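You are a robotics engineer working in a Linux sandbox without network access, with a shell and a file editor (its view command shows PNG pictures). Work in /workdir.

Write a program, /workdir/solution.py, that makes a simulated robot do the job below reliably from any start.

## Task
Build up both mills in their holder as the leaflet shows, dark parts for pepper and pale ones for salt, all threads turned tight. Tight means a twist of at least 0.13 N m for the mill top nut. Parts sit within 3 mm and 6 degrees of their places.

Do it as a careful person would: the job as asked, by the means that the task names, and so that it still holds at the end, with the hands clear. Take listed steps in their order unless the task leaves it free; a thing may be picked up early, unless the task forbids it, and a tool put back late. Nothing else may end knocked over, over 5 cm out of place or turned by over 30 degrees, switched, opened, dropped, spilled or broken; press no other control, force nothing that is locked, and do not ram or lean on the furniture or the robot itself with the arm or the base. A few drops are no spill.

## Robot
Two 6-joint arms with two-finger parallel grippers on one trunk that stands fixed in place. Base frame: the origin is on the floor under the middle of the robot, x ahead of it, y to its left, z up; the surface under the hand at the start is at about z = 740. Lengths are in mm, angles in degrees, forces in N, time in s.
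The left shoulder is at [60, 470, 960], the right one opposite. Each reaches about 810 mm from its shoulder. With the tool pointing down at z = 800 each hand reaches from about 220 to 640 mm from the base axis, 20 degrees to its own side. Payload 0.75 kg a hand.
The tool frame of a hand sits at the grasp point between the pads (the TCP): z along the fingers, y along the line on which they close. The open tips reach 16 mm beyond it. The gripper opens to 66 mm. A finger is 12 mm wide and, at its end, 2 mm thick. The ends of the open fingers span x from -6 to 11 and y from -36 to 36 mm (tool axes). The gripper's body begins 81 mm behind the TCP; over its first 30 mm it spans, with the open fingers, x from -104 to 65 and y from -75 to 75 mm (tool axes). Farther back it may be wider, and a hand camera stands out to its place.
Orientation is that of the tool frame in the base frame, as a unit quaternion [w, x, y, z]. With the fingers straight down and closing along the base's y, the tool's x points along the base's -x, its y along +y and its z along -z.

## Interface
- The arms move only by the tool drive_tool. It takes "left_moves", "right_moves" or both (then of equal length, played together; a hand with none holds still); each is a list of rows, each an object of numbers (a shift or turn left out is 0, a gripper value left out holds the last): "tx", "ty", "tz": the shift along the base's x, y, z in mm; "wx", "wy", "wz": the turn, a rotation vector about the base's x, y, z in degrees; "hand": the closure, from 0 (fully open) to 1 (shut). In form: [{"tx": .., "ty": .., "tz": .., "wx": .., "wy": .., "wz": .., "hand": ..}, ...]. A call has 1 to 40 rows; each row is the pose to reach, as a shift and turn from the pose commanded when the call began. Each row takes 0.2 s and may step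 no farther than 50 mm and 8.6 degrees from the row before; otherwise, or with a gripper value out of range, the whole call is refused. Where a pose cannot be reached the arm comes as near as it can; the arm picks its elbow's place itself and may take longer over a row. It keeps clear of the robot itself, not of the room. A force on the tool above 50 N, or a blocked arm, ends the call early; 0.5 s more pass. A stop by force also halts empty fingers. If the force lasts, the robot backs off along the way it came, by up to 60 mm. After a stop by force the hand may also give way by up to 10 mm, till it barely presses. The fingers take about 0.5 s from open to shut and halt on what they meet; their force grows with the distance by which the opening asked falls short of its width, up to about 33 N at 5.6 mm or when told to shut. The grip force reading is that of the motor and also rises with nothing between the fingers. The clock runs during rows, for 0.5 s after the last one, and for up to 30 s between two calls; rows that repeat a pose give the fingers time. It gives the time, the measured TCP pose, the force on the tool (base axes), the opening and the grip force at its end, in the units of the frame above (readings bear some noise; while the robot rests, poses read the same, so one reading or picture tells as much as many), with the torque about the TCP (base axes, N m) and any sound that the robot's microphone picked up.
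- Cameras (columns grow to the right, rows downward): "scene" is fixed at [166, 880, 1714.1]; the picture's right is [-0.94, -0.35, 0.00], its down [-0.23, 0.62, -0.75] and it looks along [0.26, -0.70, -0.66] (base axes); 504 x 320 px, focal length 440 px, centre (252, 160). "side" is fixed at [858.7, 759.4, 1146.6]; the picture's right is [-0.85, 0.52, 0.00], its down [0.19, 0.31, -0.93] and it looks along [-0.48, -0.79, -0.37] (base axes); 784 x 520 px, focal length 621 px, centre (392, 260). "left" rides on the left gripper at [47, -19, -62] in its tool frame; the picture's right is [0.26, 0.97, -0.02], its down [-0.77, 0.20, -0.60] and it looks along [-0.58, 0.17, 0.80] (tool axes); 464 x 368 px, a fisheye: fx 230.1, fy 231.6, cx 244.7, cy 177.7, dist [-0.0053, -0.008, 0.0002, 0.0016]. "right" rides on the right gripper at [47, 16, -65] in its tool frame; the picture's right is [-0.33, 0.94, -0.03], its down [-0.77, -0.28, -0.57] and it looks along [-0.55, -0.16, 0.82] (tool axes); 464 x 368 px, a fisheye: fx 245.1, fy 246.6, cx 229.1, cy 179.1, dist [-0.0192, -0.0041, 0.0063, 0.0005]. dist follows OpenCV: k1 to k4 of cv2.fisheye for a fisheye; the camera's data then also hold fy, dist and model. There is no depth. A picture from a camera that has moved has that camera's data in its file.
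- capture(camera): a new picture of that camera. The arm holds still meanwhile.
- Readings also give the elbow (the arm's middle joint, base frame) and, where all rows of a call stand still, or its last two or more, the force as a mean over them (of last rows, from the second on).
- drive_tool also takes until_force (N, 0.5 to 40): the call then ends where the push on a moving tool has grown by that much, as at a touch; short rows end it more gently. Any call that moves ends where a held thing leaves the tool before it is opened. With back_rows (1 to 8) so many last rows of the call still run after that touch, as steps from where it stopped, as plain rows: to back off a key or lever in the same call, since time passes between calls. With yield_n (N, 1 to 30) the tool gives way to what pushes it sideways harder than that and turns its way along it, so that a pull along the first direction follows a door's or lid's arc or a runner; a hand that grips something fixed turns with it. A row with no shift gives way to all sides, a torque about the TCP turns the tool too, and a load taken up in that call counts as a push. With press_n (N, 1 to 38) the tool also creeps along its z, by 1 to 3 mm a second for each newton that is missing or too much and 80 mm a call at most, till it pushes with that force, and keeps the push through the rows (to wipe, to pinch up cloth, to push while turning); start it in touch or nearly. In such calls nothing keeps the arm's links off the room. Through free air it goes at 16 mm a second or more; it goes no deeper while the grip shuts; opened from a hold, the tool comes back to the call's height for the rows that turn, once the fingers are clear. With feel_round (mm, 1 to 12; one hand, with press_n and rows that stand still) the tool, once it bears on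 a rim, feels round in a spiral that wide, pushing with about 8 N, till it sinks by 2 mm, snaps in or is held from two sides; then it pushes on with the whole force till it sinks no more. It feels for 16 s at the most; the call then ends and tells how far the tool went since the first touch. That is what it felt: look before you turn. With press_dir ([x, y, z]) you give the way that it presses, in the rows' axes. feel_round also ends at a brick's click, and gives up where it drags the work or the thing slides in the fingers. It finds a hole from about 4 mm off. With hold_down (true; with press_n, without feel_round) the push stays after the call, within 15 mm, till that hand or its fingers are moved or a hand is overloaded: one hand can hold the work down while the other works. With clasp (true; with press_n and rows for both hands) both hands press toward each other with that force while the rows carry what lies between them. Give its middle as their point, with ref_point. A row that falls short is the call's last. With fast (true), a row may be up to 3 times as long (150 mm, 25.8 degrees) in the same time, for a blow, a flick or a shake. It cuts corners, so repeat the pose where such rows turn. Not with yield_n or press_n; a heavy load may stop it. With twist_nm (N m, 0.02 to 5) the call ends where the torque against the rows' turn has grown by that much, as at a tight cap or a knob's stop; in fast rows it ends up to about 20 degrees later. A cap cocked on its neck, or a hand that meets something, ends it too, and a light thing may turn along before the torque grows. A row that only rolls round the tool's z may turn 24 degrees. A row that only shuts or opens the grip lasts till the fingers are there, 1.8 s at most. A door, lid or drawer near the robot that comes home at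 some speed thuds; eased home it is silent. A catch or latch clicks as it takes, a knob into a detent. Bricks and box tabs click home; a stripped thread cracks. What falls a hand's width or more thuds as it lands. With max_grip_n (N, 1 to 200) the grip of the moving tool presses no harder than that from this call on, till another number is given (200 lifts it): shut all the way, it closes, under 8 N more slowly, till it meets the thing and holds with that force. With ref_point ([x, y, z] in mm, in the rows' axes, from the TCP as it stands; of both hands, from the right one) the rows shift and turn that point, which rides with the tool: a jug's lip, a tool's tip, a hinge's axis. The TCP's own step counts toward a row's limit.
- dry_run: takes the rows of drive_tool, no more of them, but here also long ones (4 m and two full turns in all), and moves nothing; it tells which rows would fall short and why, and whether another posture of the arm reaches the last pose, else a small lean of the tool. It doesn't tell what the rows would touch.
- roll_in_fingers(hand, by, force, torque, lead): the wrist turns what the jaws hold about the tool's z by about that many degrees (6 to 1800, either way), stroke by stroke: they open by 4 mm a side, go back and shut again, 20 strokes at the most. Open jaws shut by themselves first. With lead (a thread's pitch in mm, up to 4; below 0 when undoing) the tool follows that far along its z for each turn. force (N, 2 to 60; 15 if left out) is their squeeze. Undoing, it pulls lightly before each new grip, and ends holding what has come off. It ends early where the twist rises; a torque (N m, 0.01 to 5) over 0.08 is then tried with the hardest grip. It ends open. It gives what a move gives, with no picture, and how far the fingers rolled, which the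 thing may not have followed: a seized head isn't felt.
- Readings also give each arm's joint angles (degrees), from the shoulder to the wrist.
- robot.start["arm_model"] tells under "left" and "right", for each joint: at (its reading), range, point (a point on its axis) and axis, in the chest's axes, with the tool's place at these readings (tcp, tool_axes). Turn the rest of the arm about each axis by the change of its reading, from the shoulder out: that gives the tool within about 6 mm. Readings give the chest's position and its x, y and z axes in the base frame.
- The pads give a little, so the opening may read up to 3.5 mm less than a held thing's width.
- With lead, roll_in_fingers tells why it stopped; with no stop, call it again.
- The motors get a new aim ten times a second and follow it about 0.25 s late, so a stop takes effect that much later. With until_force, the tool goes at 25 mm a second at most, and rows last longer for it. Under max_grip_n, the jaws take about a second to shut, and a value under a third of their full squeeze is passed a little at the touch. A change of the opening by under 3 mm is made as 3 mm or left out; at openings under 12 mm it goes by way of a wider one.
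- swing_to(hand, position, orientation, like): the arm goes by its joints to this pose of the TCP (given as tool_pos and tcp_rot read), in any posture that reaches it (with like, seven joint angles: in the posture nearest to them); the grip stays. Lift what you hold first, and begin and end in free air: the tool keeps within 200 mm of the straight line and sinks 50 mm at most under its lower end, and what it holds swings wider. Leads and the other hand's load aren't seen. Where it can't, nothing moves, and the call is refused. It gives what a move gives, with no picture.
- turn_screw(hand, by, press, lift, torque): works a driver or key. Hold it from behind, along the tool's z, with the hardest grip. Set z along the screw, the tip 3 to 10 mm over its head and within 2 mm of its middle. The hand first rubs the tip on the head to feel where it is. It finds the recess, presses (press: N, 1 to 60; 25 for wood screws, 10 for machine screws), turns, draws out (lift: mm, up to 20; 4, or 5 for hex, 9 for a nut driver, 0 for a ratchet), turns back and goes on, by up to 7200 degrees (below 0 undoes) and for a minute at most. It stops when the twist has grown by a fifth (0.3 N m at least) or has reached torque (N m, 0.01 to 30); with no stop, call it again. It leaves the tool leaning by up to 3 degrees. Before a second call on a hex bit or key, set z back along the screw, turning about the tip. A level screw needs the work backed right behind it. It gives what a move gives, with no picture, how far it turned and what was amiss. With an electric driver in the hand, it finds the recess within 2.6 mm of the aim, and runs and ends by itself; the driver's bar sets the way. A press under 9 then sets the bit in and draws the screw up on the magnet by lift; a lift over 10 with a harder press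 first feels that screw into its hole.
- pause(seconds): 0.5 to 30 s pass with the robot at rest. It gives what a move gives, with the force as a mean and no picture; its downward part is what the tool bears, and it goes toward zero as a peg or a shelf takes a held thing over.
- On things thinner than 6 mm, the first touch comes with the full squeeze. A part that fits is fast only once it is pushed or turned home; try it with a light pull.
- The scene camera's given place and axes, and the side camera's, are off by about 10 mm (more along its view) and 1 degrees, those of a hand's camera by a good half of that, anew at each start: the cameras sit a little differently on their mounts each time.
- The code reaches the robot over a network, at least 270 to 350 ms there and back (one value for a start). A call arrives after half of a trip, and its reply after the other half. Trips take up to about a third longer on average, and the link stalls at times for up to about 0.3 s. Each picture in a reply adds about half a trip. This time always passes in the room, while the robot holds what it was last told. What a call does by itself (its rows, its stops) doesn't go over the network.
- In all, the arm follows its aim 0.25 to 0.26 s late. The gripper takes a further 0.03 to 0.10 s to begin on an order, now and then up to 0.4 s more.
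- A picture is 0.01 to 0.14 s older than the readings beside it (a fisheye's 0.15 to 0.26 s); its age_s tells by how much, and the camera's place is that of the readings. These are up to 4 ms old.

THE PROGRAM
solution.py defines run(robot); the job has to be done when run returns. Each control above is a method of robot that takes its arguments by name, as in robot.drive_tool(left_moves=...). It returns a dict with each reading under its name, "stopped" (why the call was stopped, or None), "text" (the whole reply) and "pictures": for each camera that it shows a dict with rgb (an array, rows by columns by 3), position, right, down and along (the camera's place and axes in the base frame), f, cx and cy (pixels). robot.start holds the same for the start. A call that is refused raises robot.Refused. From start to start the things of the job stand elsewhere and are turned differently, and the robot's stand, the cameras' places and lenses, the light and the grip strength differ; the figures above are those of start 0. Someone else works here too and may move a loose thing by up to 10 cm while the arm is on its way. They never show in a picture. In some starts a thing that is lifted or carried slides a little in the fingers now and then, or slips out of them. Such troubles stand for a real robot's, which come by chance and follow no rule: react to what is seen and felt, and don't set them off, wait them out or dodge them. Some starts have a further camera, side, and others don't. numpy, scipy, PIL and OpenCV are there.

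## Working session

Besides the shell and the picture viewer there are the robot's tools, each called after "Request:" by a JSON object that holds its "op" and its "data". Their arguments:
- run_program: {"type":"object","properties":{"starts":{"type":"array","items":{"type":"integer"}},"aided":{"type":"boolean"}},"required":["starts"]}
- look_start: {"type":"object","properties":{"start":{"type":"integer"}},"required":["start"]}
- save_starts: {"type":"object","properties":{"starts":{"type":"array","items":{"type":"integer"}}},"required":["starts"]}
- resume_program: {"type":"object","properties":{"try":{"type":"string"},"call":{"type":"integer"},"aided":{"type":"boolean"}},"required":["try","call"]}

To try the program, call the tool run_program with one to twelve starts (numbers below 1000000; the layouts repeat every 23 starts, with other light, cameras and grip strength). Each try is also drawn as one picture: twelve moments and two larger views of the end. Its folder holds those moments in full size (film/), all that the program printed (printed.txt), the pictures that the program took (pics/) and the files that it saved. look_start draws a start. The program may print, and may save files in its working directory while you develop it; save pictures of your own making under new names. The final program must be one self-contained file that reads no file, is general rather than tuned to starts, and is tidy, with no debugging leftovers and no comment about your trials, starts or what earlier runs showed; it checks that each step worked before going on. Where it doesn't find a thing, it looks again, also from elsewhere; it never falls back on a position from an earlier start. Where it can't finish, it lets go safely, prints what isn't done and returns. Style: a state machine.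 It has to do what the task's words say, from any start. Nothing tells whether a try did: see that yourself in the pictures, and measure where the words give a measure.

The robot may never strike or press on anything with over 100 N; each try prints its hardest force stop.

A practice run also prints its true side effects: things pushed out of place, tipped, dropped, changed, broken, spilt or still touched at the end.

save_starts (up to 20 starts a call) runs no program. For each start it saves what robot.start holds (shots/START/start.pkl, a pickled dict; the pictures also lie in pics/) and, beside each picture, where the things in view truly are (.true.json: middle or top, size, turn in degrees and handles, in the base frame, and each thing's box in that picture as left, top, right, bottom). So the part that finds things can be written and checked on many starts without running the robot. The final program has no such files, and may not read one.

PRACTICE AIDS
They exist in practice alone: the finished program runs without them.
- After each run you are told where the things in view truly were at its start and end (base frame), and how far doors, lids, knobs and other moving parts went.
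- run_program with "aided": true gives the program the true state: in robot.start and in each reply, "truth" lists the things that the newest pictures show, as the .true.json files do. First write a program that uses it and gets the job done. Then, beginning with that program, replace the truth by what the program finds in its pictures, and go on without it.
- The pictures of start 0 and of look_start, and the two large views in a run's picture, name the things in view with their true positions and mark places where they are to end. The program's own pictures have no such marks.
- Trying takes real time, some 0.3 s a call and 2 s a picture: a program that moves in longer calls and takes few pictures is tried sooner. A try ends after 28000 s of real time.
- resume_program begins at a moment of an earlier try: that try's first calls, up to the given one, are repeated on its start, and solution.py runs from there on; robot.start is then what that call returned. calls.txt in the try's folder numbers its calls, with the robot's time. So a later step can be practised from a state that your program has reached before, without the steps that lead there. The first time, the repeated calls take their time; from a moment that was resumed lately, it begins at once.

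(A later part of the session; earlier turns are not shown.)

```bash
cd /workdir; sed -n 78,200p src/d_shapes.py; cat src/c_calibrate.py src/f_arm.py
```

```text
    def contour(self, eye, spacing):
        points, tangents = super().contour(eye, spacing)
        keep = (norm(points[:, :2]) > self.corner) | (points[:, 2] > self.high + 0.1)
        flats = np.array(along_lines(*self.lines, spacing))
        return np.concatenate([(points[keep], tangents[keep]), flats[:, ~self.hides(flats[0], eye)]], 1)


class HolderShape:
    """The plate with its two cups; the frame's origin is under the plate."""
    radius, height = 111, 28.6
    CUP = Keyed(11.1, 7.1, 7.1, (30.5, 0), (30.5, 14.5), (26.9, 14.5), (25.1, 12.9), (25.1, 7.1), (0, 7.1), (0, 0))
    CUPS = {"pepper": np.array([-52.3, 5.5, 21.35]), "salt": np.array([52.3, 5.5, 21.35])}
    PLATE = np.array([(100, 47.6, 12), (-100, 47.6, 12), (-100, -47.6, 12), (100, -47.6, 12)])

    def __init__(self):
        self.skin = np.concatenate([self.rim(3)[0]] + [cup + self.CUP.skin for cup in self.CUPS.values()])

    def rim(self, spacing):
        return along_lines(self.PLATE, np.roll(self.PLATE, 1, 0), spacing)

    def contour(self, eye, spacing):
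        pieces = [self.rim(spacing)]
        for cup in self.CUPS.values():
            points, tangents = self.CUP.contour(eye - cup, spacing)
            pieces.append((points + cup, tangents))
        points, tangents = np.concatenate(pieces, 1)
        shows = ~self.hides(points, eye)
        return points[shows], tangents[shows]

    def hides(self, points, eye):
        return np.any([self.CUP.hides(points - cup, eye - cup) for cup in self.CUPS.values()], 0)


SHAPES = {
    "holder": HolderShape(),
    "cup": HolderShape.CUP,
    "shaft": Keyed(10.5, 0, 6.8, (0, 0), (9.3, 0), (9.3, 6.8), (12.2, 6.8), (5.8, 20.6), (2.6, 20.6),
                   (2.6, 150.9), (0, 150.9)),
    "cone": Turned((0, 0), (9.8, 0), (9.8, 6.8), (12.2, 6.8), (5.8, 20.6), (0, 20.6)),
    "ring": Turned((16.5, 0), (16.5, 13), (16, 15.2), (8.8, 15.2), (14.2, 0)),
    "spring": Turned((5.5, 0), (5.5, 26.5), (4, 26.5), (4, 0)),
    "body": Turned((23.7, 0), (23.9, 22), (21, 45), (21, 60), (23.8, 85), (23.4, 100),
                   (19.5, 100), (19.2, 94), (14.1, 94), (14.1, 20), (17.3, 16), (17.9, 0)),
    "guide": Turned((17.8, 0.3), (17.8, 4.7), (8.2, 4.7), (8.2, 14), (7.4, 16.2), (3.1, 16.2), (3.1, 1.6), (4.6, 0)),
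    "head": Turned((22.8, 0), (23.4, 7), (23.4, 16), (23, 22), (20.4, 29.2), (3.3, 34.3), (3.3, 18), (9, 13), (9.3, 0)),
    "nut": Turned((4.7, 0), (4.7, 2.9), (10.1, 2.9), (11.3, 5.8), (11.9, 8.8), (11.8, 11.7), (11, 14.7), (9.6, 17.6),
                  (0, 17.6), (0, 10), (2.5, 10), (2.5, 0)),
}
DRUMS = {"shaft": [(12, 22), (2.5, 150.9)], "guide": [(17.8, 4.7), (8.2, 16.2)]}


def outside(excess):
    """Distance from a box, given how far a point lies beyond each pair of its faces."""
    return norm(np.maximum(excess, 0)) + np.minimum(excess.max(-1), 0)


class Thing:
    """Something that was seen: its middle, its axes and how well the pictures bear it out."""

    def __init__(self, kind, middle, axes, scale):
        self.kind, self.shape, self.scale = kind, SHAPES[kind], scale
        self.middle, self.axes = np.array(middle, float), axes
        self.shade, self.margin = None, 0.0
        self.buried = 13 if kind == "shaft" else -np.inf

    @property
    def axis(self):
        return self.axes[:, 2]

    @property
    def tilt(self):
        return angle(self.axis, Z)

    @property
    def floor(self):
        return self.middle[2] - self.scale * self.shape.depth(self.axis)

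    def at(self, height):
        """The point of its axis that lies so far over its base."""
        return self.world((height - self.shape.height / 2) * Z)

    def distance(self, points):
        """How far points are from its outside; below zero within."""
        local = self.local(points)
        if self.kind == "holder":
            parts = [outside(abs(local - 6 * Z) - [100, 47.6, 6.5])]
            drums = [(local - cup + 7.25 * Z, 30.5, 14.5) for cup in self.shape.CUPS.values()]
        else:
            parts, local = [], local + self.shape.height / 2 * Z
            drums = [(local, *drum) for drum in DRUMS.get(self.kind, [(self.shape.radius, self.shape.height)])]
        parts += [outside(np.stack([norm(p[..., :2]) - r, abs(p[..., 2] - h / 2) - h / 2], -1)) for p, r, h in drums]
        return self.scale * np.min(parts, 0)

    def moved(self, point, axes):
        """A copy, taken from the frame with this pose into the frame around it."""
        other = copy.copy(self)
        other.middle, other.axes = point + axes @ self.middle, axes @ self.axes
        return other

    def local(self, points):
        return (points - self.middle) @ self.axes / self.scale

    def world(self, points):
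        return self.middle + self.scale * points @ self.axes.T

    def colour(self, views):
        """The median colour of its skin in the views, against the table's wood; of a shaft, that of its cone."""
        skin = self.shape.skin
        if self.kind == "shaft":
            skin = skin[(abs(skin[:, 2] + 57) < 4) & (norm(skin[:, :2]) > 4)]
        seen = [np.zeros((1, 3))]
        for view in views:
            points = self.world(skin[~self.shape.hides(skin, self.local(view.eye))])
            seen.append(view.colours(view.project(points[view.sees(points)])))
        return np.median(np.concatenate(seen), 0)

    def edges(self, view, spacing, others=()):
        """Its edges in a view: points, pixels, normals, and how the edges shift as the points move."""
        points, tangents = self.shape.contour(self.local(view.eye), spacing * norm(view.eye - self.middle) / 240)
        points, tangents = self.world(points), tangents @ self.axes.T
        shows = view.sees(points) & (self.local(points)[:, 2] > self.buried - self.shape.height / 2)
        for other in others:
            shows &= ~other.shape.hides(other.local(points), other.local(view.eye))


# -------------------------------------------------------- self-calibration

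def floor_grid(height, pitch):
    """Points over the work area at one height, rows along x and columns along y."""
    x, y = np.arange(180, 860, pitch), np.arange(-660, 600, pitch)
    return np.stack(np.broadcast_arrays(x[:, None], y, height), -1)


def table_features(view, table):
    """Features of the picture laid flat on the table: places, rays in the camera's axes, descriptors."""
    points = floor_grid(table, 1.25)
    uv = view.project(points)
    mask = sample(view.clear, uv) * (norm(points - view.eye) < 2 * (view.eye[2] - table)).astype(np.float32)
    grey = sample(np.log(view.rgb @ np.float32([0.2, 0.35, 0.45]) + 10), uv)
    grey -= cv2.GaussianBlur(grey * mask, (0, 0), 10) / (cv2.GaussianBlur(mask, (0, 0), 10) + 1e-4)
    grey = np.uint8(np.clip(128 + 33 * np.arcsinh(grey / 0.03) * mask, 0, 255))
    sift = cv2.SIFT_create(1200, contrastThreshold=0.02, edgeThreshold=8, enable_precise_upscale=True)
    found = sift.detect(grey, cv2.erode(np.uint8(mask), np.ones((9, 9))))
    found, descriptors = sift.compute(grey, [cv2.KeyPoint(*k.pt, k.size, 0, 0, k.octave)
                                             for k in {k.pt: k for k in found}.values() if k.size < 10])
    if len(found) < 2:
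        return None
    places = points[0, 0] + 1.25 * np.array([(k.pt[1], k.pt[0], 0) for k in found])
    return places, unit(places - view.eye) @ view.axes, descriptors


def match_features(features):
    pairs, rays = [], []
    for (i, a), (j, b) in itertools.combinations([f for f in enumerate(features) if f[1]], 2):
        distance = (a[2] ** 2).sum(1)[:, None] + (b[2] ** 2).sum(1) - 2 * a[2] @ b[2].T
        best, (first, second) = distance.argmin(1), np.partition(distance, 1, axis=1)[:, :2].T
        good = ((first < 0.5 * second) & (first < 5e4) & (distance.argmin(0)[best] == np.arange(len(best)))
                & (norm(a[0] - b[0][best]) < 130))
        if good.sum() >= 8:
            pairs += [(i, j)] * good.sum()
            rays.append(np.stack([a[1][good], b[1][best[good]]], 1))
    return np.array(pairs), np.concatenate(rays or [np.zeros((0, 2, 3))])


def calibrate(chains, views, table):
    """Find the joints' and cameras' errors and the table's height from points seen in several views.

    Returns the height and how many matches agree with the result.
    """
    pairs, rays = match_features([table_features(view, table) for view in views])
    if len(pairs) < 200:
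        return table, 0
    spread = np.r_[np.tile([1, 1, 1, 2, 2, 3, 6, 6, 6, 0.5, 0.5, 0.5, 6, 6, 6], 2), 1e4]

    def misfit(x):
        """For each match, in pixels: how far its rays miss each other, and the table."""
        chains[0].errors, chains[1].errors = x[:15], x[15:30]
        for view in views:
            view.place()
        eyes = np.array([view.eye for view in views])[pairs]
        a, b = np.einsum("nkij,nkj->kni", np.array([view.axes for view in views])[pairs], rays)
        base = eyes[:, 1] - eyes[:, 0]
        miss = (np.cross(a, b) * base).sum(1) / np.hypot(norm(np.cross(a, base)), norm(np.cross(b, base)))
        landed = eyes[:, 0] + a * ((x[30] - eyes[:, 0, 2]) / a[:, 2])[:, None]
        rise = (unit(landed - eyes[:, 1]) * unit(np.cross(np.cross(b, base), b))).sum(1)
        return 240 * np.stack([miss, 0.7 * rise])

    x = np.r_[chains[0].errors, chains[1].errors, table]
    for scale in (30, 12, 5, 2, 1, 0.6, 0.5):
        now = misfit(x)
        slope = np.stack([(misfit(x + step) - now) * 100 for step in np.eye(31) / 100], -1)
        flat, change = slope.reshape(-1, 31), np.zeros(31)
        for _ in range(8):
            weight = np.cumprod(1 / (1 + ((now + slope @ change) / (2 * scale)) ** 2) ** 2, 0).ravel() / scale ** 2 / 10
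            change = -np.linalg.solve(flat.T * weight @ flat + np.diag(spread ** -2.0),
                                      flat.T @ (weight * now.ravel()) + x / spread ** 2)
        x = x + change
    return x[30], int((abs(misfit(x)) < 1).all(0).sum())


# -------------------------------------------------------------------- arms

BASE = np.eye(6)[0]  # a turn of the first joint alone


class Trouble(Exception):
    """A step didn't work out; the state machine looks again and retries."""


class Arm:
    """Drives one arm along joint paths and keeps track of what it was last told."""

    def __init__(self, robot, side):
        self.robot, self.side, self.chain = robot, side, Chain(side)
        self.mount = read_mount(robot.start, robot.start["pictures"][side], side)
        # How far each joint comes to rest from its command, after falling and after rising.
        self.friction = np.array([[0.1, 2.0, 1.0, 0.2, 0.2, 0.15], [-0.1, 0.3, 0.15, -0.2, -0.15, -0.15]])
        self.home = self.chain.solve(np.array([280, -370 * self.chain.sign, 1000]), attitude(25 * self.chain.sign, 0))
        self.note(robot.start)
        self.command, self.view = self.q, None
        self.astray = False  # after a stop, the command is known only to a centimetre

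    def note(self, reply):
        self.reply = reply
        self.q = self.chain.inverse(*read_pose(reply, self.side))
        self.gap = reply[self.side + "_finger_gap"]

    @property
    def pose(self):
        return self.chain.pose(self.q)

    def where(self, local):
        point, axes = self.pose
        return point + axes @ local

    def lag(self, q):
        """The friction's lags in a posture; those of the shoulder grow with its load."""
        lever = 306 * np.sin(np.radians(q[1] + Chain.BEND)) + 180 * np.sin(np.radians(q[1] + q[2]))
        return self.friction * [1, (40 + max(lever, 120)) / 410, 1, 1, 1, 1]

    def rise(self, height):
        """Go up to this height by an absolute order, so that the command is known again."""
        point, axes = self.pose
        self.command = np.minimum(self.chain.within_reach(np.r_[point[:2], max(point[2], height)], axes), Chain.HIGH + 2)
        self.astray = False
        point, axes = self.chain.forward(self.command)
        x, y, z, w = Rotation.from_matrix(axes).as_quat().tolist()
        self.note(self.robot.swing_to(hand=self.side, position=point.tolist(), orientation=[w, x, y, z],
                                      like=np.insert(self.command, 2, 0).tolist()))

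    def drive(self, path, gap=None, **options):
        """Command joint angles and the fingers' gap, row by row; False where a twist that was asked for ends it."""
        plan = list(zip(np.minimum(path, Chain.HIGH + 3.5), np.broadcast_to(gap, len(path))))
        for first in range(0, len(plan), 20):
            point, axes = self.chain.forward(self.command)
            rows = []
            for q, gap in plan[first:first + 20]:
                to_point, to_axes = self.chain.forward(q)
                shift = np.r_[to_point - point, turn_vector(to_axes @ axes.T)].round(4).tolist()
                rows.append(dict(zip(("tx", "ty", "tz", "wx", "wy", "wz"), shift)))
                if gap is not None:
                    rows[-1]["hand"] = float(np.clip(1 - gap / 66, 0, 1))
            self.note(self.robot.drive_tool(**{self.side + "_moves": rows}, **options))
            stopped = self.reply["stopped"] or "out of reach" in self.reply["text"] and "a pose was out of reach"
            self.command = q
            if stopped:
                self.command, self.astray = self.q, True
                if "torque grew" in stopped:
                    return False
                raise Trouble(stopped)
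        return True

    def follow(self, waypoints, gap=None, step=30, resting=0.0):
        """Pass through joint waypoints, allowing for friction; a resting hand keeps bearing on what is under it."""
        path, last = [self.command], self.q
        for q in waypoints:
            rising = np.clip(0.5 + 2 * (q - last), resting, 1)
            path += self.chain.between(path[-1], q - (self.lag(q) * [1 - rising, rising]).sum(0), step, 7.8)
            last = q
        self.drive(path[1:] + path[-1:], gap)

    def straight(self, point, axes, step=20):
        start = self.pose[0]
        points = np.linspace(start, point, int(norm(point - start) / step) + 3)[1:]
        self.follow([self.chain.within_reach(p, axes, 604) for p in points])

    def haul(self, poses):
        """Drag a load through tool poses. The first joint is weak: where it trails, the others rock the load loose."""
        for point, axes in poses[1:]:
            out = 22 * heading(bearing(point - self.chain.shoulder))
            rocking = [self.chain.within_reach(point + way * out, axes, 604) for way in (1, -1, 0)]
            self.follow(rocking[-1:], step=10, resting=0.5)
            for _ in range(4):
                if abs(self.command - self.q)[0] > 5:
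                    self.follow(rocking, step=10, resting=0.5)
        trail = (self.command - self.q) * BASE
        self.drive(np.linspace(self.command, self.command - trail + np.clip(2 * trail, -8, 8), 7)[1:])

    def nudge(self, local, way, steps):
        """Move a point of the tool by the command: rows of a shift (x, y, z) and a turn about the vertical.

        The wrist makes the shifts across the way, so that the shoulder and the elbow needn't reverse.
        """
        point, axes = self.chain.forward(self.command)
        aside, lever = heading(self.chain.sign * self.q[0] + 90), local + Chain.HAND * Z
        across, path = np.cross(way, aside), []
        gain = np.cross(aside, axes @ lever) @ across
        for step in steps:
            swing = step[:3] @ across * gain / max(abs(gain), 100) ** 2
            turned = turn(step[3] * Z + np.degrees(swing) * aside) @ axes
            path.append(self.chain.inverse(point + step[:3] + (axes - turned) @ local, turned))
        return path

    def slack(self, rises):
        """How far the command must go before friction lets the shoulder and the elbow rise, or else fall."""
        falling, rising = self.q - self.command - self.lag(self.q)
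        return np.where(rises, np.maximum(rising - 0.1, 0), np.minimum(falling + 0.1, 0)) * [0, 1, 1, 0, 0, 0]

    def advance(self, local, goal, way, stops, leeway=3.0):
        """Bring a point of the tool along a line to the goal, correcting at stops so far before it.

        Returns False as soon as something holds it back, or aside, by more than the leeway.
        """
        ahead, rose = (goal - self.where(local)) @ way, None
        for number, stop in enumerate(stops):
            error = goal - ahead * way - self.where(local)
            shift = (ahead - stop) * way + error * np.clip(norm(error) / 3, 0.6, 0.9)
            path = self.nudge(local, way, np.linspace(0, np.r_[shift, 0], int(norm(shift) / 6) + 2)[1:])
            rises = self.nudge(local, way, [np.r_[way, 0]])[0] > self.command
            self.drive(path + self.slack(rises) * (rises != rose))
            ahead, rose = stop, rises
            error = goal - stop * way - self.where(local)
            if max(error @ way, norm(np.cross(error, way)) - 3) > leeway + 3 * (number == 0):
                return False
        return True

    def feel_in(self, local, goal, tries=14):
        """Lower a point of the tool to the goal. Where it is held up, jiggle it ever more widely, bearing lightly."""
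        height = ordered = self.where(local)[2]
        stuck = 0
        while stuck < (tries if height > goal[2] + 2.5 else 1) and ordered > goal[2] - 0.5:
            error = goal - self.where(local)
            height = min(height, goal[2] - error[2])
            steps = [np.r_[0.4 * error[:2], height - 2.6 - ordered, 0]]
            if height - ordered > 2:
                stuck += 1
                size = 0.5 + 0.14 * stuck
                steps[:0] = [steps[0] + size * np.r_[heading(a), 2.5 * (-1) ** stuck] for a in range(0, 361, 90)]
            self.drive(self.nudge(local, -Z, steps))
            ordered = height - 2.6

    def bear(self, degrees):
        """Order the shoulder so far beyond where it is, and the elbow to match: the hand presses straight down."""
        elbow = Chain.UPPER * np.sin(np.radians(self.q[1] + Chain.BEND))
        share = 1 - elbow / norm((self.pose[0] - self.chain.shoulder)[:2])
        end = np.r_[self.command[0], self.q[1] + degrees, self.q[2] + degrees * share, self.command[3:]]
        self.drive(np.linspace(self.command, end, 4)[1:])

    def roll(self, by, **options):
        """Turn the last joint alone, about the tool's z, by so much or as far as it goes."""
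        end = np.r_[self.command[:5], np.clip(self.command[5] + self.chain.sign * by, -168, 168)]
        return self.drive(np.linspace(self.command, end, int(abs(end - self.command)[5] / 22) + 2)[1:], **options)

    @property
    def twist(self):
        return self.reply[self.side + "_moment"][2]

    def fingers(self, gap, steps=1):
        self.drive([self.command] * (steps + 1), np.r_[np.linspace(self.gap, gap, steps + 1)[1:], gap])

    def look(self):
        picture = self.robot.capture(camera=self.side)["pictures"][self.side]
        self.view = View(picture, self.chain, self.mount, self.gap)
        return self.view
```

```bash
cd /workdir; cat src/g_plan.py; sed -n 1,215p src/h_job.py
```

```text
# ---------------------------------------------------------------- planning

# Boxes round a finger (y from its pad) and round the gripper's body and cameras: x, y and z, from and to.
FINGER_BOXES = np.reshape([(-4, 10, 0, 6, 4, 15.5), (-10, 16, 1, 13, -15, 4),
                           (-17, 22, 3, 20, -35, -15), (-22, 32, 3, 27, -81, -35)], (-1, 3, 2))
BODY_BOXES = np.reshape([(-35, 40, -80, 80, -115, -78), (-45, 45, -45, 45, -240, -110),
                         (-108, -30, -30, 30, -145, -88), (32, 66, -42, 42, -115, -61)], (-1, 3, 2))
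CORNERS = np.array(list(itertools.product((0, 1), repeat=3)))
TIPS, NUT_PINCH, CUP_PINCH = np.array([[3, 0, 15.5], [0.5, 0, 12.5], [2, 0, 8]])
TOWING_GAP = 32

# For each kind of part: the heights at which it may be pinched, with its width there, and the best pitch.
PINCHES = {"shaft": ({42: 5, 58: 5}, 42), "ring": ({9: 33}, 25), "spring": ({17: 11}, 30),
           "body": ({86: 47, 52: 42, 14: 47.6}, 10), "guide": ({11: 16.4, 2.5: 35.6}, 10),
           "head": ({15: 46.8}, 10), "nut": ({10: 23.6}, 0)}
# How high each part's base sits over the floor of the cup's socket.
SEATS = {"shaft": 0, "ring": 7, "spring": 20.6, "body": 7, "guide": 101, "head": 107, "nut": 141.3}


class Grip:
    """A way to hold a part; `part` is that part in the tool frame."""

    def __init__(self, thing, height, pitch, spin):
        self.height, self.pitch = height, pitch
        self.width = PINCHES[thing.kind][0][height] * thing.scale
        self.open = min(66, self.width + 20)
        self.part = Thing(thing.kind, [0, 0, 0], attitude(spin, pitch).T, thing.scale)
        self.part.middle = [3 if pitch else 0, 0, 12] - self.part.at(height)
        self.part.shade, self.part.buried = thing.shade, -np.inf

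    def tool(self, middle, axes):
        """The tool's pose when the part has this one."""
        axes = axes @ self.part.axes.T
        return middle - axes @ self.part.middle, axes


class Room:
    """All that a hand must keep clear of: things, other points, the table, the robot, the leaflet and the wall."""

    def __init__(self, table, things, points, farthest):
        self.table, self.back = table, max(650, farthest + 30)
        skins = [thing.world(thing.shape.skin[::1 + len(thing.shape.skin) // 150]) for thing in things]
        self.points = np.concatenate(skins + [points, np.zeros((1, 3))])

    def clearance(self, chain, point, axes, gap, held=None):
        boxes = np.r_[FINGER_BOXES + gap / 2 * Y[:, None], BODY_BOXES]
        corners = boxes[:, np.arange(3), CORNERS]
        x, y, z = np.moveaxis(point + np.stack([corners, corners * [1, -1, 1]], 1) @ axes.T - self.table * Z, -1, 0)
        free = [8 + z[0].min() * 2, z[1:4].min(), z[4:].min() - 6, (self.back + 0.6 * z - x).min(), 600 + y.min(),
                np.maximum(x - 210, z - 90).min(), np.hypot(x - 40, y).min() - 80]
        wrist = point - chain.HAND * axes[:, 2]
        way = unit(chain.shoulder - wrist)
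        free.append(norm(self.points - wrist - np.outer(np.maximum((self.points - wrist) @ way, 0), way)).min() - 45)
        local = (self.points - point) @ axes
        local = local[norm(local + 50 * Z) < 200]
        if held:
            free += [held.distance(local).min(initial=99), held.moved(point, axes).floor - self.table - 20]
        local[:, 1] = abs(local[:, 1])
        free.append(outside(abs(local[:, None] - boxes.mean(2)) - np.ptp(boxes, axis=2) / 2).min(initial=99))
        return min(free)

    def ease(self, chain, poses, gap):
        """How comfortable the worst of these tool poses is, up to 1; not above 0 where one can't be had."""
        slack = min(chain.slack(chain.solve(*pose)) for pose in poses) / 12
        if slack <= 0:
            return slack
        return min(1, slack, min(self.clearance(chain, *pose, gap) for pose in poses) / 10)

    def route(self, chain, start, end, gap, held, random):
        """A clear joint path. An empty hand goes high; a part that is held upright stays so."""
        ends = [chain.pose(start), chain.pose(end)]
        tight = [(pose[0], self.clearance(chain, *pose, gap, held) - 2) for pose in ends]
        level = held and all(angle(axes @ held.axis, Z) < 25 for _, axes in ends)
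        high = 0 if held or abs(end - start).max() < 15 else self.table + 210
        for size in np.linspace(0, 1, 120):
            stops = [start]
            for point, axes in ends:
                point = np.r_[point[:2], max(point[2], high)] + size * (random.normal(0, 50, 3) + random.uniform(0, 300) * Z)
                stops.append(chain.within_reach(point, axes))
            path = [q for a, b in zip(stops, stops[1:] + [end]) for q in chain.between(a, b, 20, 7)]
            poses = [chain.pose(q) for q in path]
            if level:
                poses[:-1] = [(point, turn_onto(axes @ held.axis, Z) @ axes) for point, axes in poses[:-1]]
                path = [chain.solve(*pose) for pose in poses]
            needs = [min([16] + [free + 0.15 * max(0, 1 - 2 * size) * norm(point - at) for at, free in tight]) for point, _ in poses]
            if (abs(np.diff([start] + path, axis=0)).max() < 40 and all(chain.passes(q, 6 if level else 0) for q in path)
                    and all(self.clearance(chain, *pose, gap, held) > need for pose, need in zip(poses, needs))):
                return path
        raise Trouble("no clear way for the hand")


def spins(thing):
    """The axes of a part, turned all the way round by steps that leave it the same."""
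    return [thing.axes @ turn(a * Z) for a in range(0, 360, 60 if thing.kind == "shaft" else 15)]


def ways_to_pick(room, chain, grip, thing):
    """(ease, tool pose) of the ways in which this arm gets this grip."""
    for axes in spins(thing):
        point, axes = grip.tool(thing.middle, axes)
        if abs(axes[2, 1]) < 0.3 and axes[2, 2] < -0.4:
            ease = room.ease(chain, [(point, axes), (point - 40 * axes[:, 2], axes), (point + 20 * Z, axes)], grip.open)
            if ease > 0:
                yield ease, (point, axes)


def ways_to_put(room, chain, grip, seat, entry):
    """(ease, part's axes, drop) of the ways to bring the part down to its seat from `entry` above it."""
    drops = range(6, 70, 12) if entry > 100 and seat.kind in ("ring", "spring") else [0]
    for axes in spins(seat):
        point, tool = grip.tool(seat.middle, axes)
        above = room.ease(chain, [(point + (entry + 12) * Z, tool)], grip.width)
        for drop in drops if above > 0 else []:
            ease = 2 * room.ease(chain, [(point + drop * Z, tool)], grip.width + 8)
            if ease > 0:
                yield min(above, ease) - drop / 150, axes, drop
                break


def grips(thing):
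    """The grips to be tried; fingers that come from one end of a part don't pinch it at the other."""
    pitches, turns = [-30, -15, 0, 10, 20, 30, 36, 42], [0]
    if thing.kind == "shaft":
        pitches, turns = range(30, 61, 6), [0, 15, 30, 45]
    if thing.tilt > 40:
        pitches = range(-174, 181, 6)
    return [Grip(thing, height, pitch, spin) for height, pitch, spin in itertools.product(PINCHES[thing.kind][0], pitches, turns)
            if (height < 0.65 * thing.shape.height if abs(pitch) > 90 else height > 0.2 * thing.shape.height)]


def best_transfer(room, arms, thing, seat, entry, choices, random):
    """The best (score, arm, grip, tool pose) to take a part so that it can be put on this seat."""
    heights, pitch = PINCHES[thing.kind]
    best, seats = (-np.inf,), [seat]
    if seat.kind == "shaft":  # how its six-sided foot is turned shows only once it is held
        seats += [Thing("shaft", seat.middle, seat.axes @ turn(a * Z), seat.scale) for a in (-20, -8, 8, 20, 30)]
    liked = [(random.normal(0, 0.03) - abs(grip.pitch - pitch) / 100 - 0.2 * list(heights).index(grip.height), arm, grip)
             for arm in arms for grip in choices]
    for liking, arm, grip in sorted(liked, key=lambda entry: -entry[0]):
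        picks = list(ways_to_pick(room, arm.chain, grip, thing)) if liking + 2 > best[0] else []
        if picks and any(ways_to_put(room, arm.chain, grip, seat, entry)):
            ease, pose = max(picks, key=lambda pick: pick[0] + random.normal(0, 0.03))
            ease += np.mean([max((way[0] for way in ways_to_put(room, arm.chain, grip, seat, entry)), default=0) for seat in seats])
            best = max(best, (liking + ease, arm, grip, pose), key=lambda entry: entry[0])
    return best


def reach_needed(holder, chains, nuts):
    """How far the arms must reach, fingers down, to put each nut on a mill; both also serve both mills, pitched."""
    cups = [holder.world(cup) for cup in HolderShape.CUPS.values()]
    shoulders = [min((chain.shoulder for chain in chains), key=lambda at: norm(at - nut.middle)) for nut in nuts]
    for_nuts = min(max([0] + [norm((a - b)[:2]) for a, b in zip(shoulders, order)]) for order in (cups, cups[::-1]))
    return max([for_nuts] + [norm((chain.shoulder - cup)[:2]) - 60 for chain in chains for cup in cups])


def tow_tracks(room, arms, holder, boards, nuts, random):
    """Series of poses that take the holder clear of all else to where both arms work with ease, the best first."""
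    obstacles = np.r_[boards, room.points]
    obstacles = obstacles[(holder.distance(obstacles) > 6) & (abs(obstacles[:, 1] - holder.middle[1]) < 330)]
    tracks = []
    for _ in range(300):
        shift = np.r_[[random.uniform(250, 330), random.normal(0, 30)] - holder.middle[:2], 0]
        bend, spin = random.normal(0, [50, 70, 0]), random.uniform(-15, 15)
        track = slide(holder, shift, spin, bend)
        cost = (max(535, reach_needed(track[-1], [arm.chain for arm in arms], nuts)) + 0.2 * abs(spin)
                + 2 * max(0, 205 - track[-1].world(HolderShape.PLATE)[:, 0].min()) + 0.02 * norm(bend)
                + sum(max(0, 14 - pose.distance(obstacles).min(initial=99)) for pose in track))
        tracks.append((cost, track))
    return [track for _, track in sorted(tracks, key=lambda entry: entry[0])[:5]]


def slide(holder, shift, spin, bend=0):
    return [Thing("holder", holder.middle + t * shift + t * (1 - t) * bend, turn(t * spin * Z) @ holder.axes, holder.scale)
            for t in np.linspace(0, 1, 11)]


def riding(room, arm, track, point, axes, gap):
    """(merit, arm, poses) of a tool that starts with this pose and goes along with the holder as far as it can."""
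    merit, poses = 0, []
    for holder in track:
        pose = holder.world(track[0].local(point)), holder.axes @ track[0].axes.T @ axes
        ease = room.ease(arm.chain, [pose], gap)
        if ease < 0.3:
            break
        merit, poses = merit + ease, poses + [pose]
    return merit, arm, poses


def best_ride(rides):
    merit, *ride = max((ride for ride in rides if len(ride[2]) > 1), key=lambda ride: ride[0], default=[0])
    if not merit:
        raise Trouble("no way to slide the holder")
    return ride


def hold_in_cup(room, arms, tracks):
    """An arm and its tool poses for one of the tracks, with the fingertips in an empty cup."""
    rides = []
    for number, track in enumerate(tracks):
        for pitch, askance, arm, cup in itertools.product(range(0, 37, 6), (0, -30, 30), arms, HolderShape.CUPS.values()):
            axes = attitude(bearing(track[0].world(cup) - arm.chain.shoulder) + askance, pitch)
            merit, *ride = riding(room, arm, track, track[0].world(cup) - axes @ TIPS, axes, TOWING_GAP)
            rides.append((merit * (1 - pitch / 300 - abs(askance) / 1000 - number / 50), *ride))
    return best_ride(rides)


def hold_round_cup(room, mills, arms, track):
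    """An arm and its tool poses for the track, with the fingers round a cup, and that place on the holder."""
    rides = []
    for arm, azimuth, pitch, cup in itertools.product(arms, range(-150, 151, 10), (54, 57), HolderShape.CUPS.values()):
        axes = attitude(azimuth, pitch)
        point = track[0].world(cup + 3 * Z) - axes @ CUP_PINCH
        if mills.ease(arm.chain, [(point - back * axes[:, 2], axes) for back in (12, 50)], 76) > 0.3:
            merit, *ride = riding(room, arm, track, point, axes, 66)
            rides.append((merit * norm(track[-1].world(cup) - track[0].world(cup)), *ride, cup + 3 * Z))
    return best_ride(rides)


# ----------------------------------------------------------- state machine

# Where the right hand looks at the table from (the left one mirrors it): x, -y, azimuth, pitch, roll.
LOOKOUTS = [(320, 340, -60, 30, -150), (530, 470, 60, 15, -30), (550, 470, 20, 0, -90), (600, 180, -30, 30, 150),
            (600, 120, -10, 30, 150), (410, 310, 60, 15, 30), (280, 360, 20, 15, 0), (450, 80, -30, 15, 0),
            (540, 50, 40, 30, 120), (500, 80, 90, 15, 180), (300, 20, 40, 30, 120), (620, 300, 30, 30, 180),
            (620, 470, 20, 30, 180), (600, 410, 60, 30, -150)]
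COARSE = (10, 6, 3, 1.5, 0.8)
EASE, PRESS = -0.8, 0.2  # how the hand bears on a nut, in degrees of the shoulder; PRESS is about 3 N
TIGHT, ENOUGH = 0.25, 0.18  # twists to read: what the task asks for, with room for the wrist's friction and noise
BRISK = 5  # strokes that a nut surely runs free for
PATIENCE = 8  # recoveries for one part


class Job:
    """The job as a state machine: each state is a method that returns the next one."""

    def __init__(self, robot):
        self.robot, self.random = robot, np.random.default_rng(0)
        self.arms = [Arm(robot, side) for side in ("left", "right")]
        self.visits = collections.Counter()  # of each state, since the last part went on
        self.table = self.holder = self.boards = self.fixtures = None
        self.origin = self.workplace = None  # the holder as it stood at first, and as the building began
        self.stacks = {mill: [] for mill in MILLS}  # each mill's cup and the parts in it
        self.loose, self.decoys = [], []  # parts on the table; (kind, place) of what may be mistaken for one
        self.arm = self.mill = self.part = self.grip = self.pose = self.spot = None  # the plan for one part
        self.axes = self.drop = self.tip = None  # how it is to go on, and the tip of its shaft
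        self.gripped = None  # the part in the tool frame, while it is carried
        self.release = None  # the gap that frees the fingers, while they are round something
        self.checks = 0  # looks that are left for a part that may have got onto its mill
        self.strokes, self.tight = 0, False  # of a nut

    def step(self, state):
        """Run one state and return the next."""
        self.visits[state.__name__] += 1
        try:
            return state()
        except (Trouble, self.robot.Refused, ValueError) as trouble:
            print(f"{state.__name__}: {trouble}")
            return self.recover if state != self.finish else None

    # ---- what is known

    def built(self):
        return [self.holder] + sum(self.stacks.values(), [])

    def fitted(self):
        return [part for stack in self.stacks.values() for part in stack[1:]]

    def room(self, without=(), farthest=0):
        things = [thing for thing in self.built() + self.loose if thing not in without]
        return Room(self.table, things, self.fixtures, farthest)

    def wanted(self):
        return [(kind, mill if kind in SHADED else None)
                for mill, stack in self.stacks.items() for kind in STEPS[len(stack[1:]):]]

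    def anchor(self, mill):
        """What the mill's next part is centred on: the topmost of its cup, body and head."""
        return [thing for thing in self.stacks[mill] if thing.kind in ("cup", "body", "head")][-1]

    def seat(self, mill):
        """The mill's next part as it is to sit, and how far it has to come down to get there."""
        anchor, kind = self.anchor(mill), STEPS[len(self.stacks[mill]) - 1]
        height = SEATS[kind] + SHAPES[kind].height / 2 - SEATS.get(anchor.kind, 0)
        entry = SHAPES["cup" if kind == "shaft" else "shaft"].height - SEATS[kind]
        return Thing(kind, anchor.at(height), anchor.axes, anchor.scale), anchor.scale * entry

    def take_holder(self, holder):
        """Note where the holder is; what is built in it goes along."""
        self.holder = holder
        for mill, stack in self.stacks.items():
            cup = Thing("cup", holder.world(HolderShape.CUPS[mill]), holder.axes, holder.scale)
            stack[:] = [cup] + [part.moved(cup.middle - stack[0].middle, np.eye(3)) for part in stack[1:]]

    # ---- moves that the states share

    def go(self, arm, q, gap=None, held=None):
        if arm.astray:
            arm.rise(arm.pose[0][2] + 10)
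        farthest = max(arm.pose[0][0], arm.chain.pose(q)[0][0])
        arm.follow(self.room(farthest=farthest).route(arm.chain, arm.q, q, gap or arm.gap, held, self.random), gap)

    def use(self, arm):
        """Work with this arm; any other gets out of the way."""
        self.arm = arm
        for other in self.arms:
            if other is not arm and abs(other.q - other.home).max() > 5:
                self.go(other, other.home)

    def look_from(self, point, axes, gap=None, held=None):
        """A view from this tool pose, or from as much higher as the hand needs to be clear."""
        arm, room = self.arm, self.room(farthest=point[0])
        postures = [arm.chain.within_reach(point + rise * Z, axes) for rise in range(0, 100, 10)]
        clear = max(postures, key=lambda q: min(5, room.clearance(arm.chain, *arm.chain.pose(q), gap or arm.gap, held)))
        self.go(arm, clear, gap, held)
        return arm.look()

    def holds(self):
        return abs(self.arm.gap - self.grip.width + 0.7) < 2.5

    def check_grip(self):
        if not self.holds():
            raise Trouble(f"the {self.part.kind} isn't in the fingers")

    def measure_held(self, views):
        """See how the part sits in the fingers: about as it was gripped, unless it has plainly slid."""
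        self.check_grip()
        held, views = self.gripped, [view.from_tool() for view in views]
        pivot, shaft = held.local(12 * Z)[2] + held.shape.height / 2, held.kind == "shaft"
        guesses = [copy.copy(held) for _ in range(6 if shaft else 1)]
        for number, guess in enumerate(guesses):
            guess.axes = held.axes @ turn(wrap(10 * number, 60) * Z)
        held = best_fit(guesses, views, (0.6, 0.6, 1), 1, spin=4, blurs=(5, 3, 2, 1.4, 1), pivot=pivot)
        guesses = [held] + [guess.moved(-down * held.axis, np.eye(3)) for guess in guesses[::2]
                            for down in range(8, 60 if shaft else 9, 10) if held.margin < 0.25]
        slid = best_fit(guesses, views, 4, 8, spin=8, blurs=(14, 9, 5, 3, 2, 1.4, 1), pivot=pivot)
        if slid.margin > max(0.22, held.margin + 0.1, 1.35 * held.margin):
            held = self.gripped = slid
        self.grip.part = held

    # ---- states

    def start(self):
        self.park()
        return self.survey

    def park(self):
        """Take the hands home: by a planned way or straight up first, in turns as long as there is trouble."""
        for arm in self.arms:
            if self.boards is not None and self.visits["recover"] % 2 == 0 and arm.pose[0][2] < 950:
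                self.go(arm, arm.home)
            arm.rise(990)
            arm.follow([arm.home], 66)

    def survey(self):
        """Look over the whole table with both hands, and find the holder and the parts still to be fitted."""
        views, again = [], self.holder is not None or self.visits["survey"] > 1
        for arm in self.arms:
            sign = arm.chain.sign
            for x, y, azimuth, pitch, roll in LOOKOUTS:
                point = np.array([x, -sign * y, 965]) + again * self.random.uniform([-40, -25, 0], [0, 25, 15])
                arm.follow([arm.chain.within_reach(point, attitude(sign * azimuth, pitch, sign * roll), 604)], 66, 40)
                views.append(arm.look())
            arm.follow([arm.home])
        for _ in range(0 if self.holder else 2):
            self.table, agreeing = calibrate([arm.chain for arm in self.arms], views, self.table or TABLE)
            if agreeing < 100:
                raise Trouble("the hand cameras can't be calibrated")
        volume = EdgeVolume(views, self.table)
        holder = find_holder(volume, views, self.holder, self.fitted())
        if holder is None:
            raise Trouble("the holder isn't to be seen")
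        self.take_holder(holder)
        for mill, stack in self.stacks.items():
            near = nearest_views(views, stack[0].middle + 70 * Z)
            tall = [fit(copy.copy(part), near, 2, 2) for part in stack if near and part.kind in ("shaft", "body", "head")]
            if tall and max(part.margin for part in tall) < 0.07:
                print(f"the {mill} mill has come apart")
                del stack[1:]
        self.loose = find_parts(volume, views, self.wanted(), self.built(), self.loose, self.decoys)
        if self.boards is None:
            boards, stand = find_cover(views, self.table)
            sockets = [part.at(13) for part in self.loose if part.kind == "shaft"]
            rims = [socket + 16 * heading(np.arange(0, 360, 20)) for socket in sockets]
            self.decoys += itertools.product(("ring", "head", "nut"), sockets)
            self.boards, self.fixtures = boards[holder.distance(boards) > 14], np.concatenate([stand] + rims)
        return self.check if self.checks else self.choose

    def choose(self):
        """Decide what comes next: the holder's place, then the parts in the leaflet's order."""
        nuts = [part for part in self.loose if part.kind == "nut"]
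        fitted = [len(stack) - 1 for stack in self.stacks.values()]
        if min(fitted) == len(STEPS):
            return self.put_back if self.origin else self.finish
        if not max(fitted):
            self.workplace = self.holder
            if reach_needed(self.holder, [arm.chain for arm in self.arms], nuts) > 565 + 5 * self.visits["tow"]:
                return self.tow
        kind = STEPS[min(fitted)]
        pairs = [(mill, part) for mill, count in zip(MILLS, fitted) for part in self.loose
                 if count == min(fitted) and part.kind == kind and part.shade in (mill, None)]
        if not pairs:
            raise Trouble(f"a {kind} isn't to be seen")
        plans = []
        for mill, part in pairs:
            room = self.room([part], part.middle[0])
            choices = [grip for grip in grips(part) if abs(grip.pitch) <= {"nut": 0, "shaft": 66}.get(kind, 48)]
            plans.append(best_transfer(room, self.arms, part, *self.seat(mill), choices, self.random) + (mill, part))
        # Each plan is weighed together with the one that it leaves for the other mill.
        score, *plan = max(zip(plans, plans[::-1]), key=lambda both: both[0][0] + max(0, both[1][0]) / 2)[0]
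        self.mill, self.part = plan[-2:]
        if score < 0.3 - 0.3 * self.visits["rearrange"]:
            strayed = norm(self.workplace.world(HolderShape.CUPS[self.mill]) - self.stacks[self.mill][0].middle) > 12
            return self.fetch if kind == "nut" and strayed and self.visits["fetch"] < 2 else self.rearrange
        self.arm, self.grip, self.pose, self.spot = plan[:3] + [None]
        return self.pick

    def rearrange(self):
        """Plan to put a part that can't go straight to its mill on a free spot, or else the part that is in its way."""
        part = self.part
        near = sorted(self.loose, key=lambda other: norm(other.middle - part.middle))
        for count in range(len(near) if self.visits["rearrange"] < 15 else 0):
            room = self.room(near[:count + 1], part.middle[0])
            for self.spot in self.free_spots(part):
                _, *plan = best_transfer(room, self.arms, part, self.spot, 20, grips(part), self.random)
                if plan:
                    self.arm, self.grip, self.pose, self.part = plan + [near[count]]
                    return self.rearrange if count else self.pick
        self.decoys.append((part.kind, part.middle))
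        raise Trouble(f"the {part.kind} can't be gripped")

    def free_spots(self, part):
```

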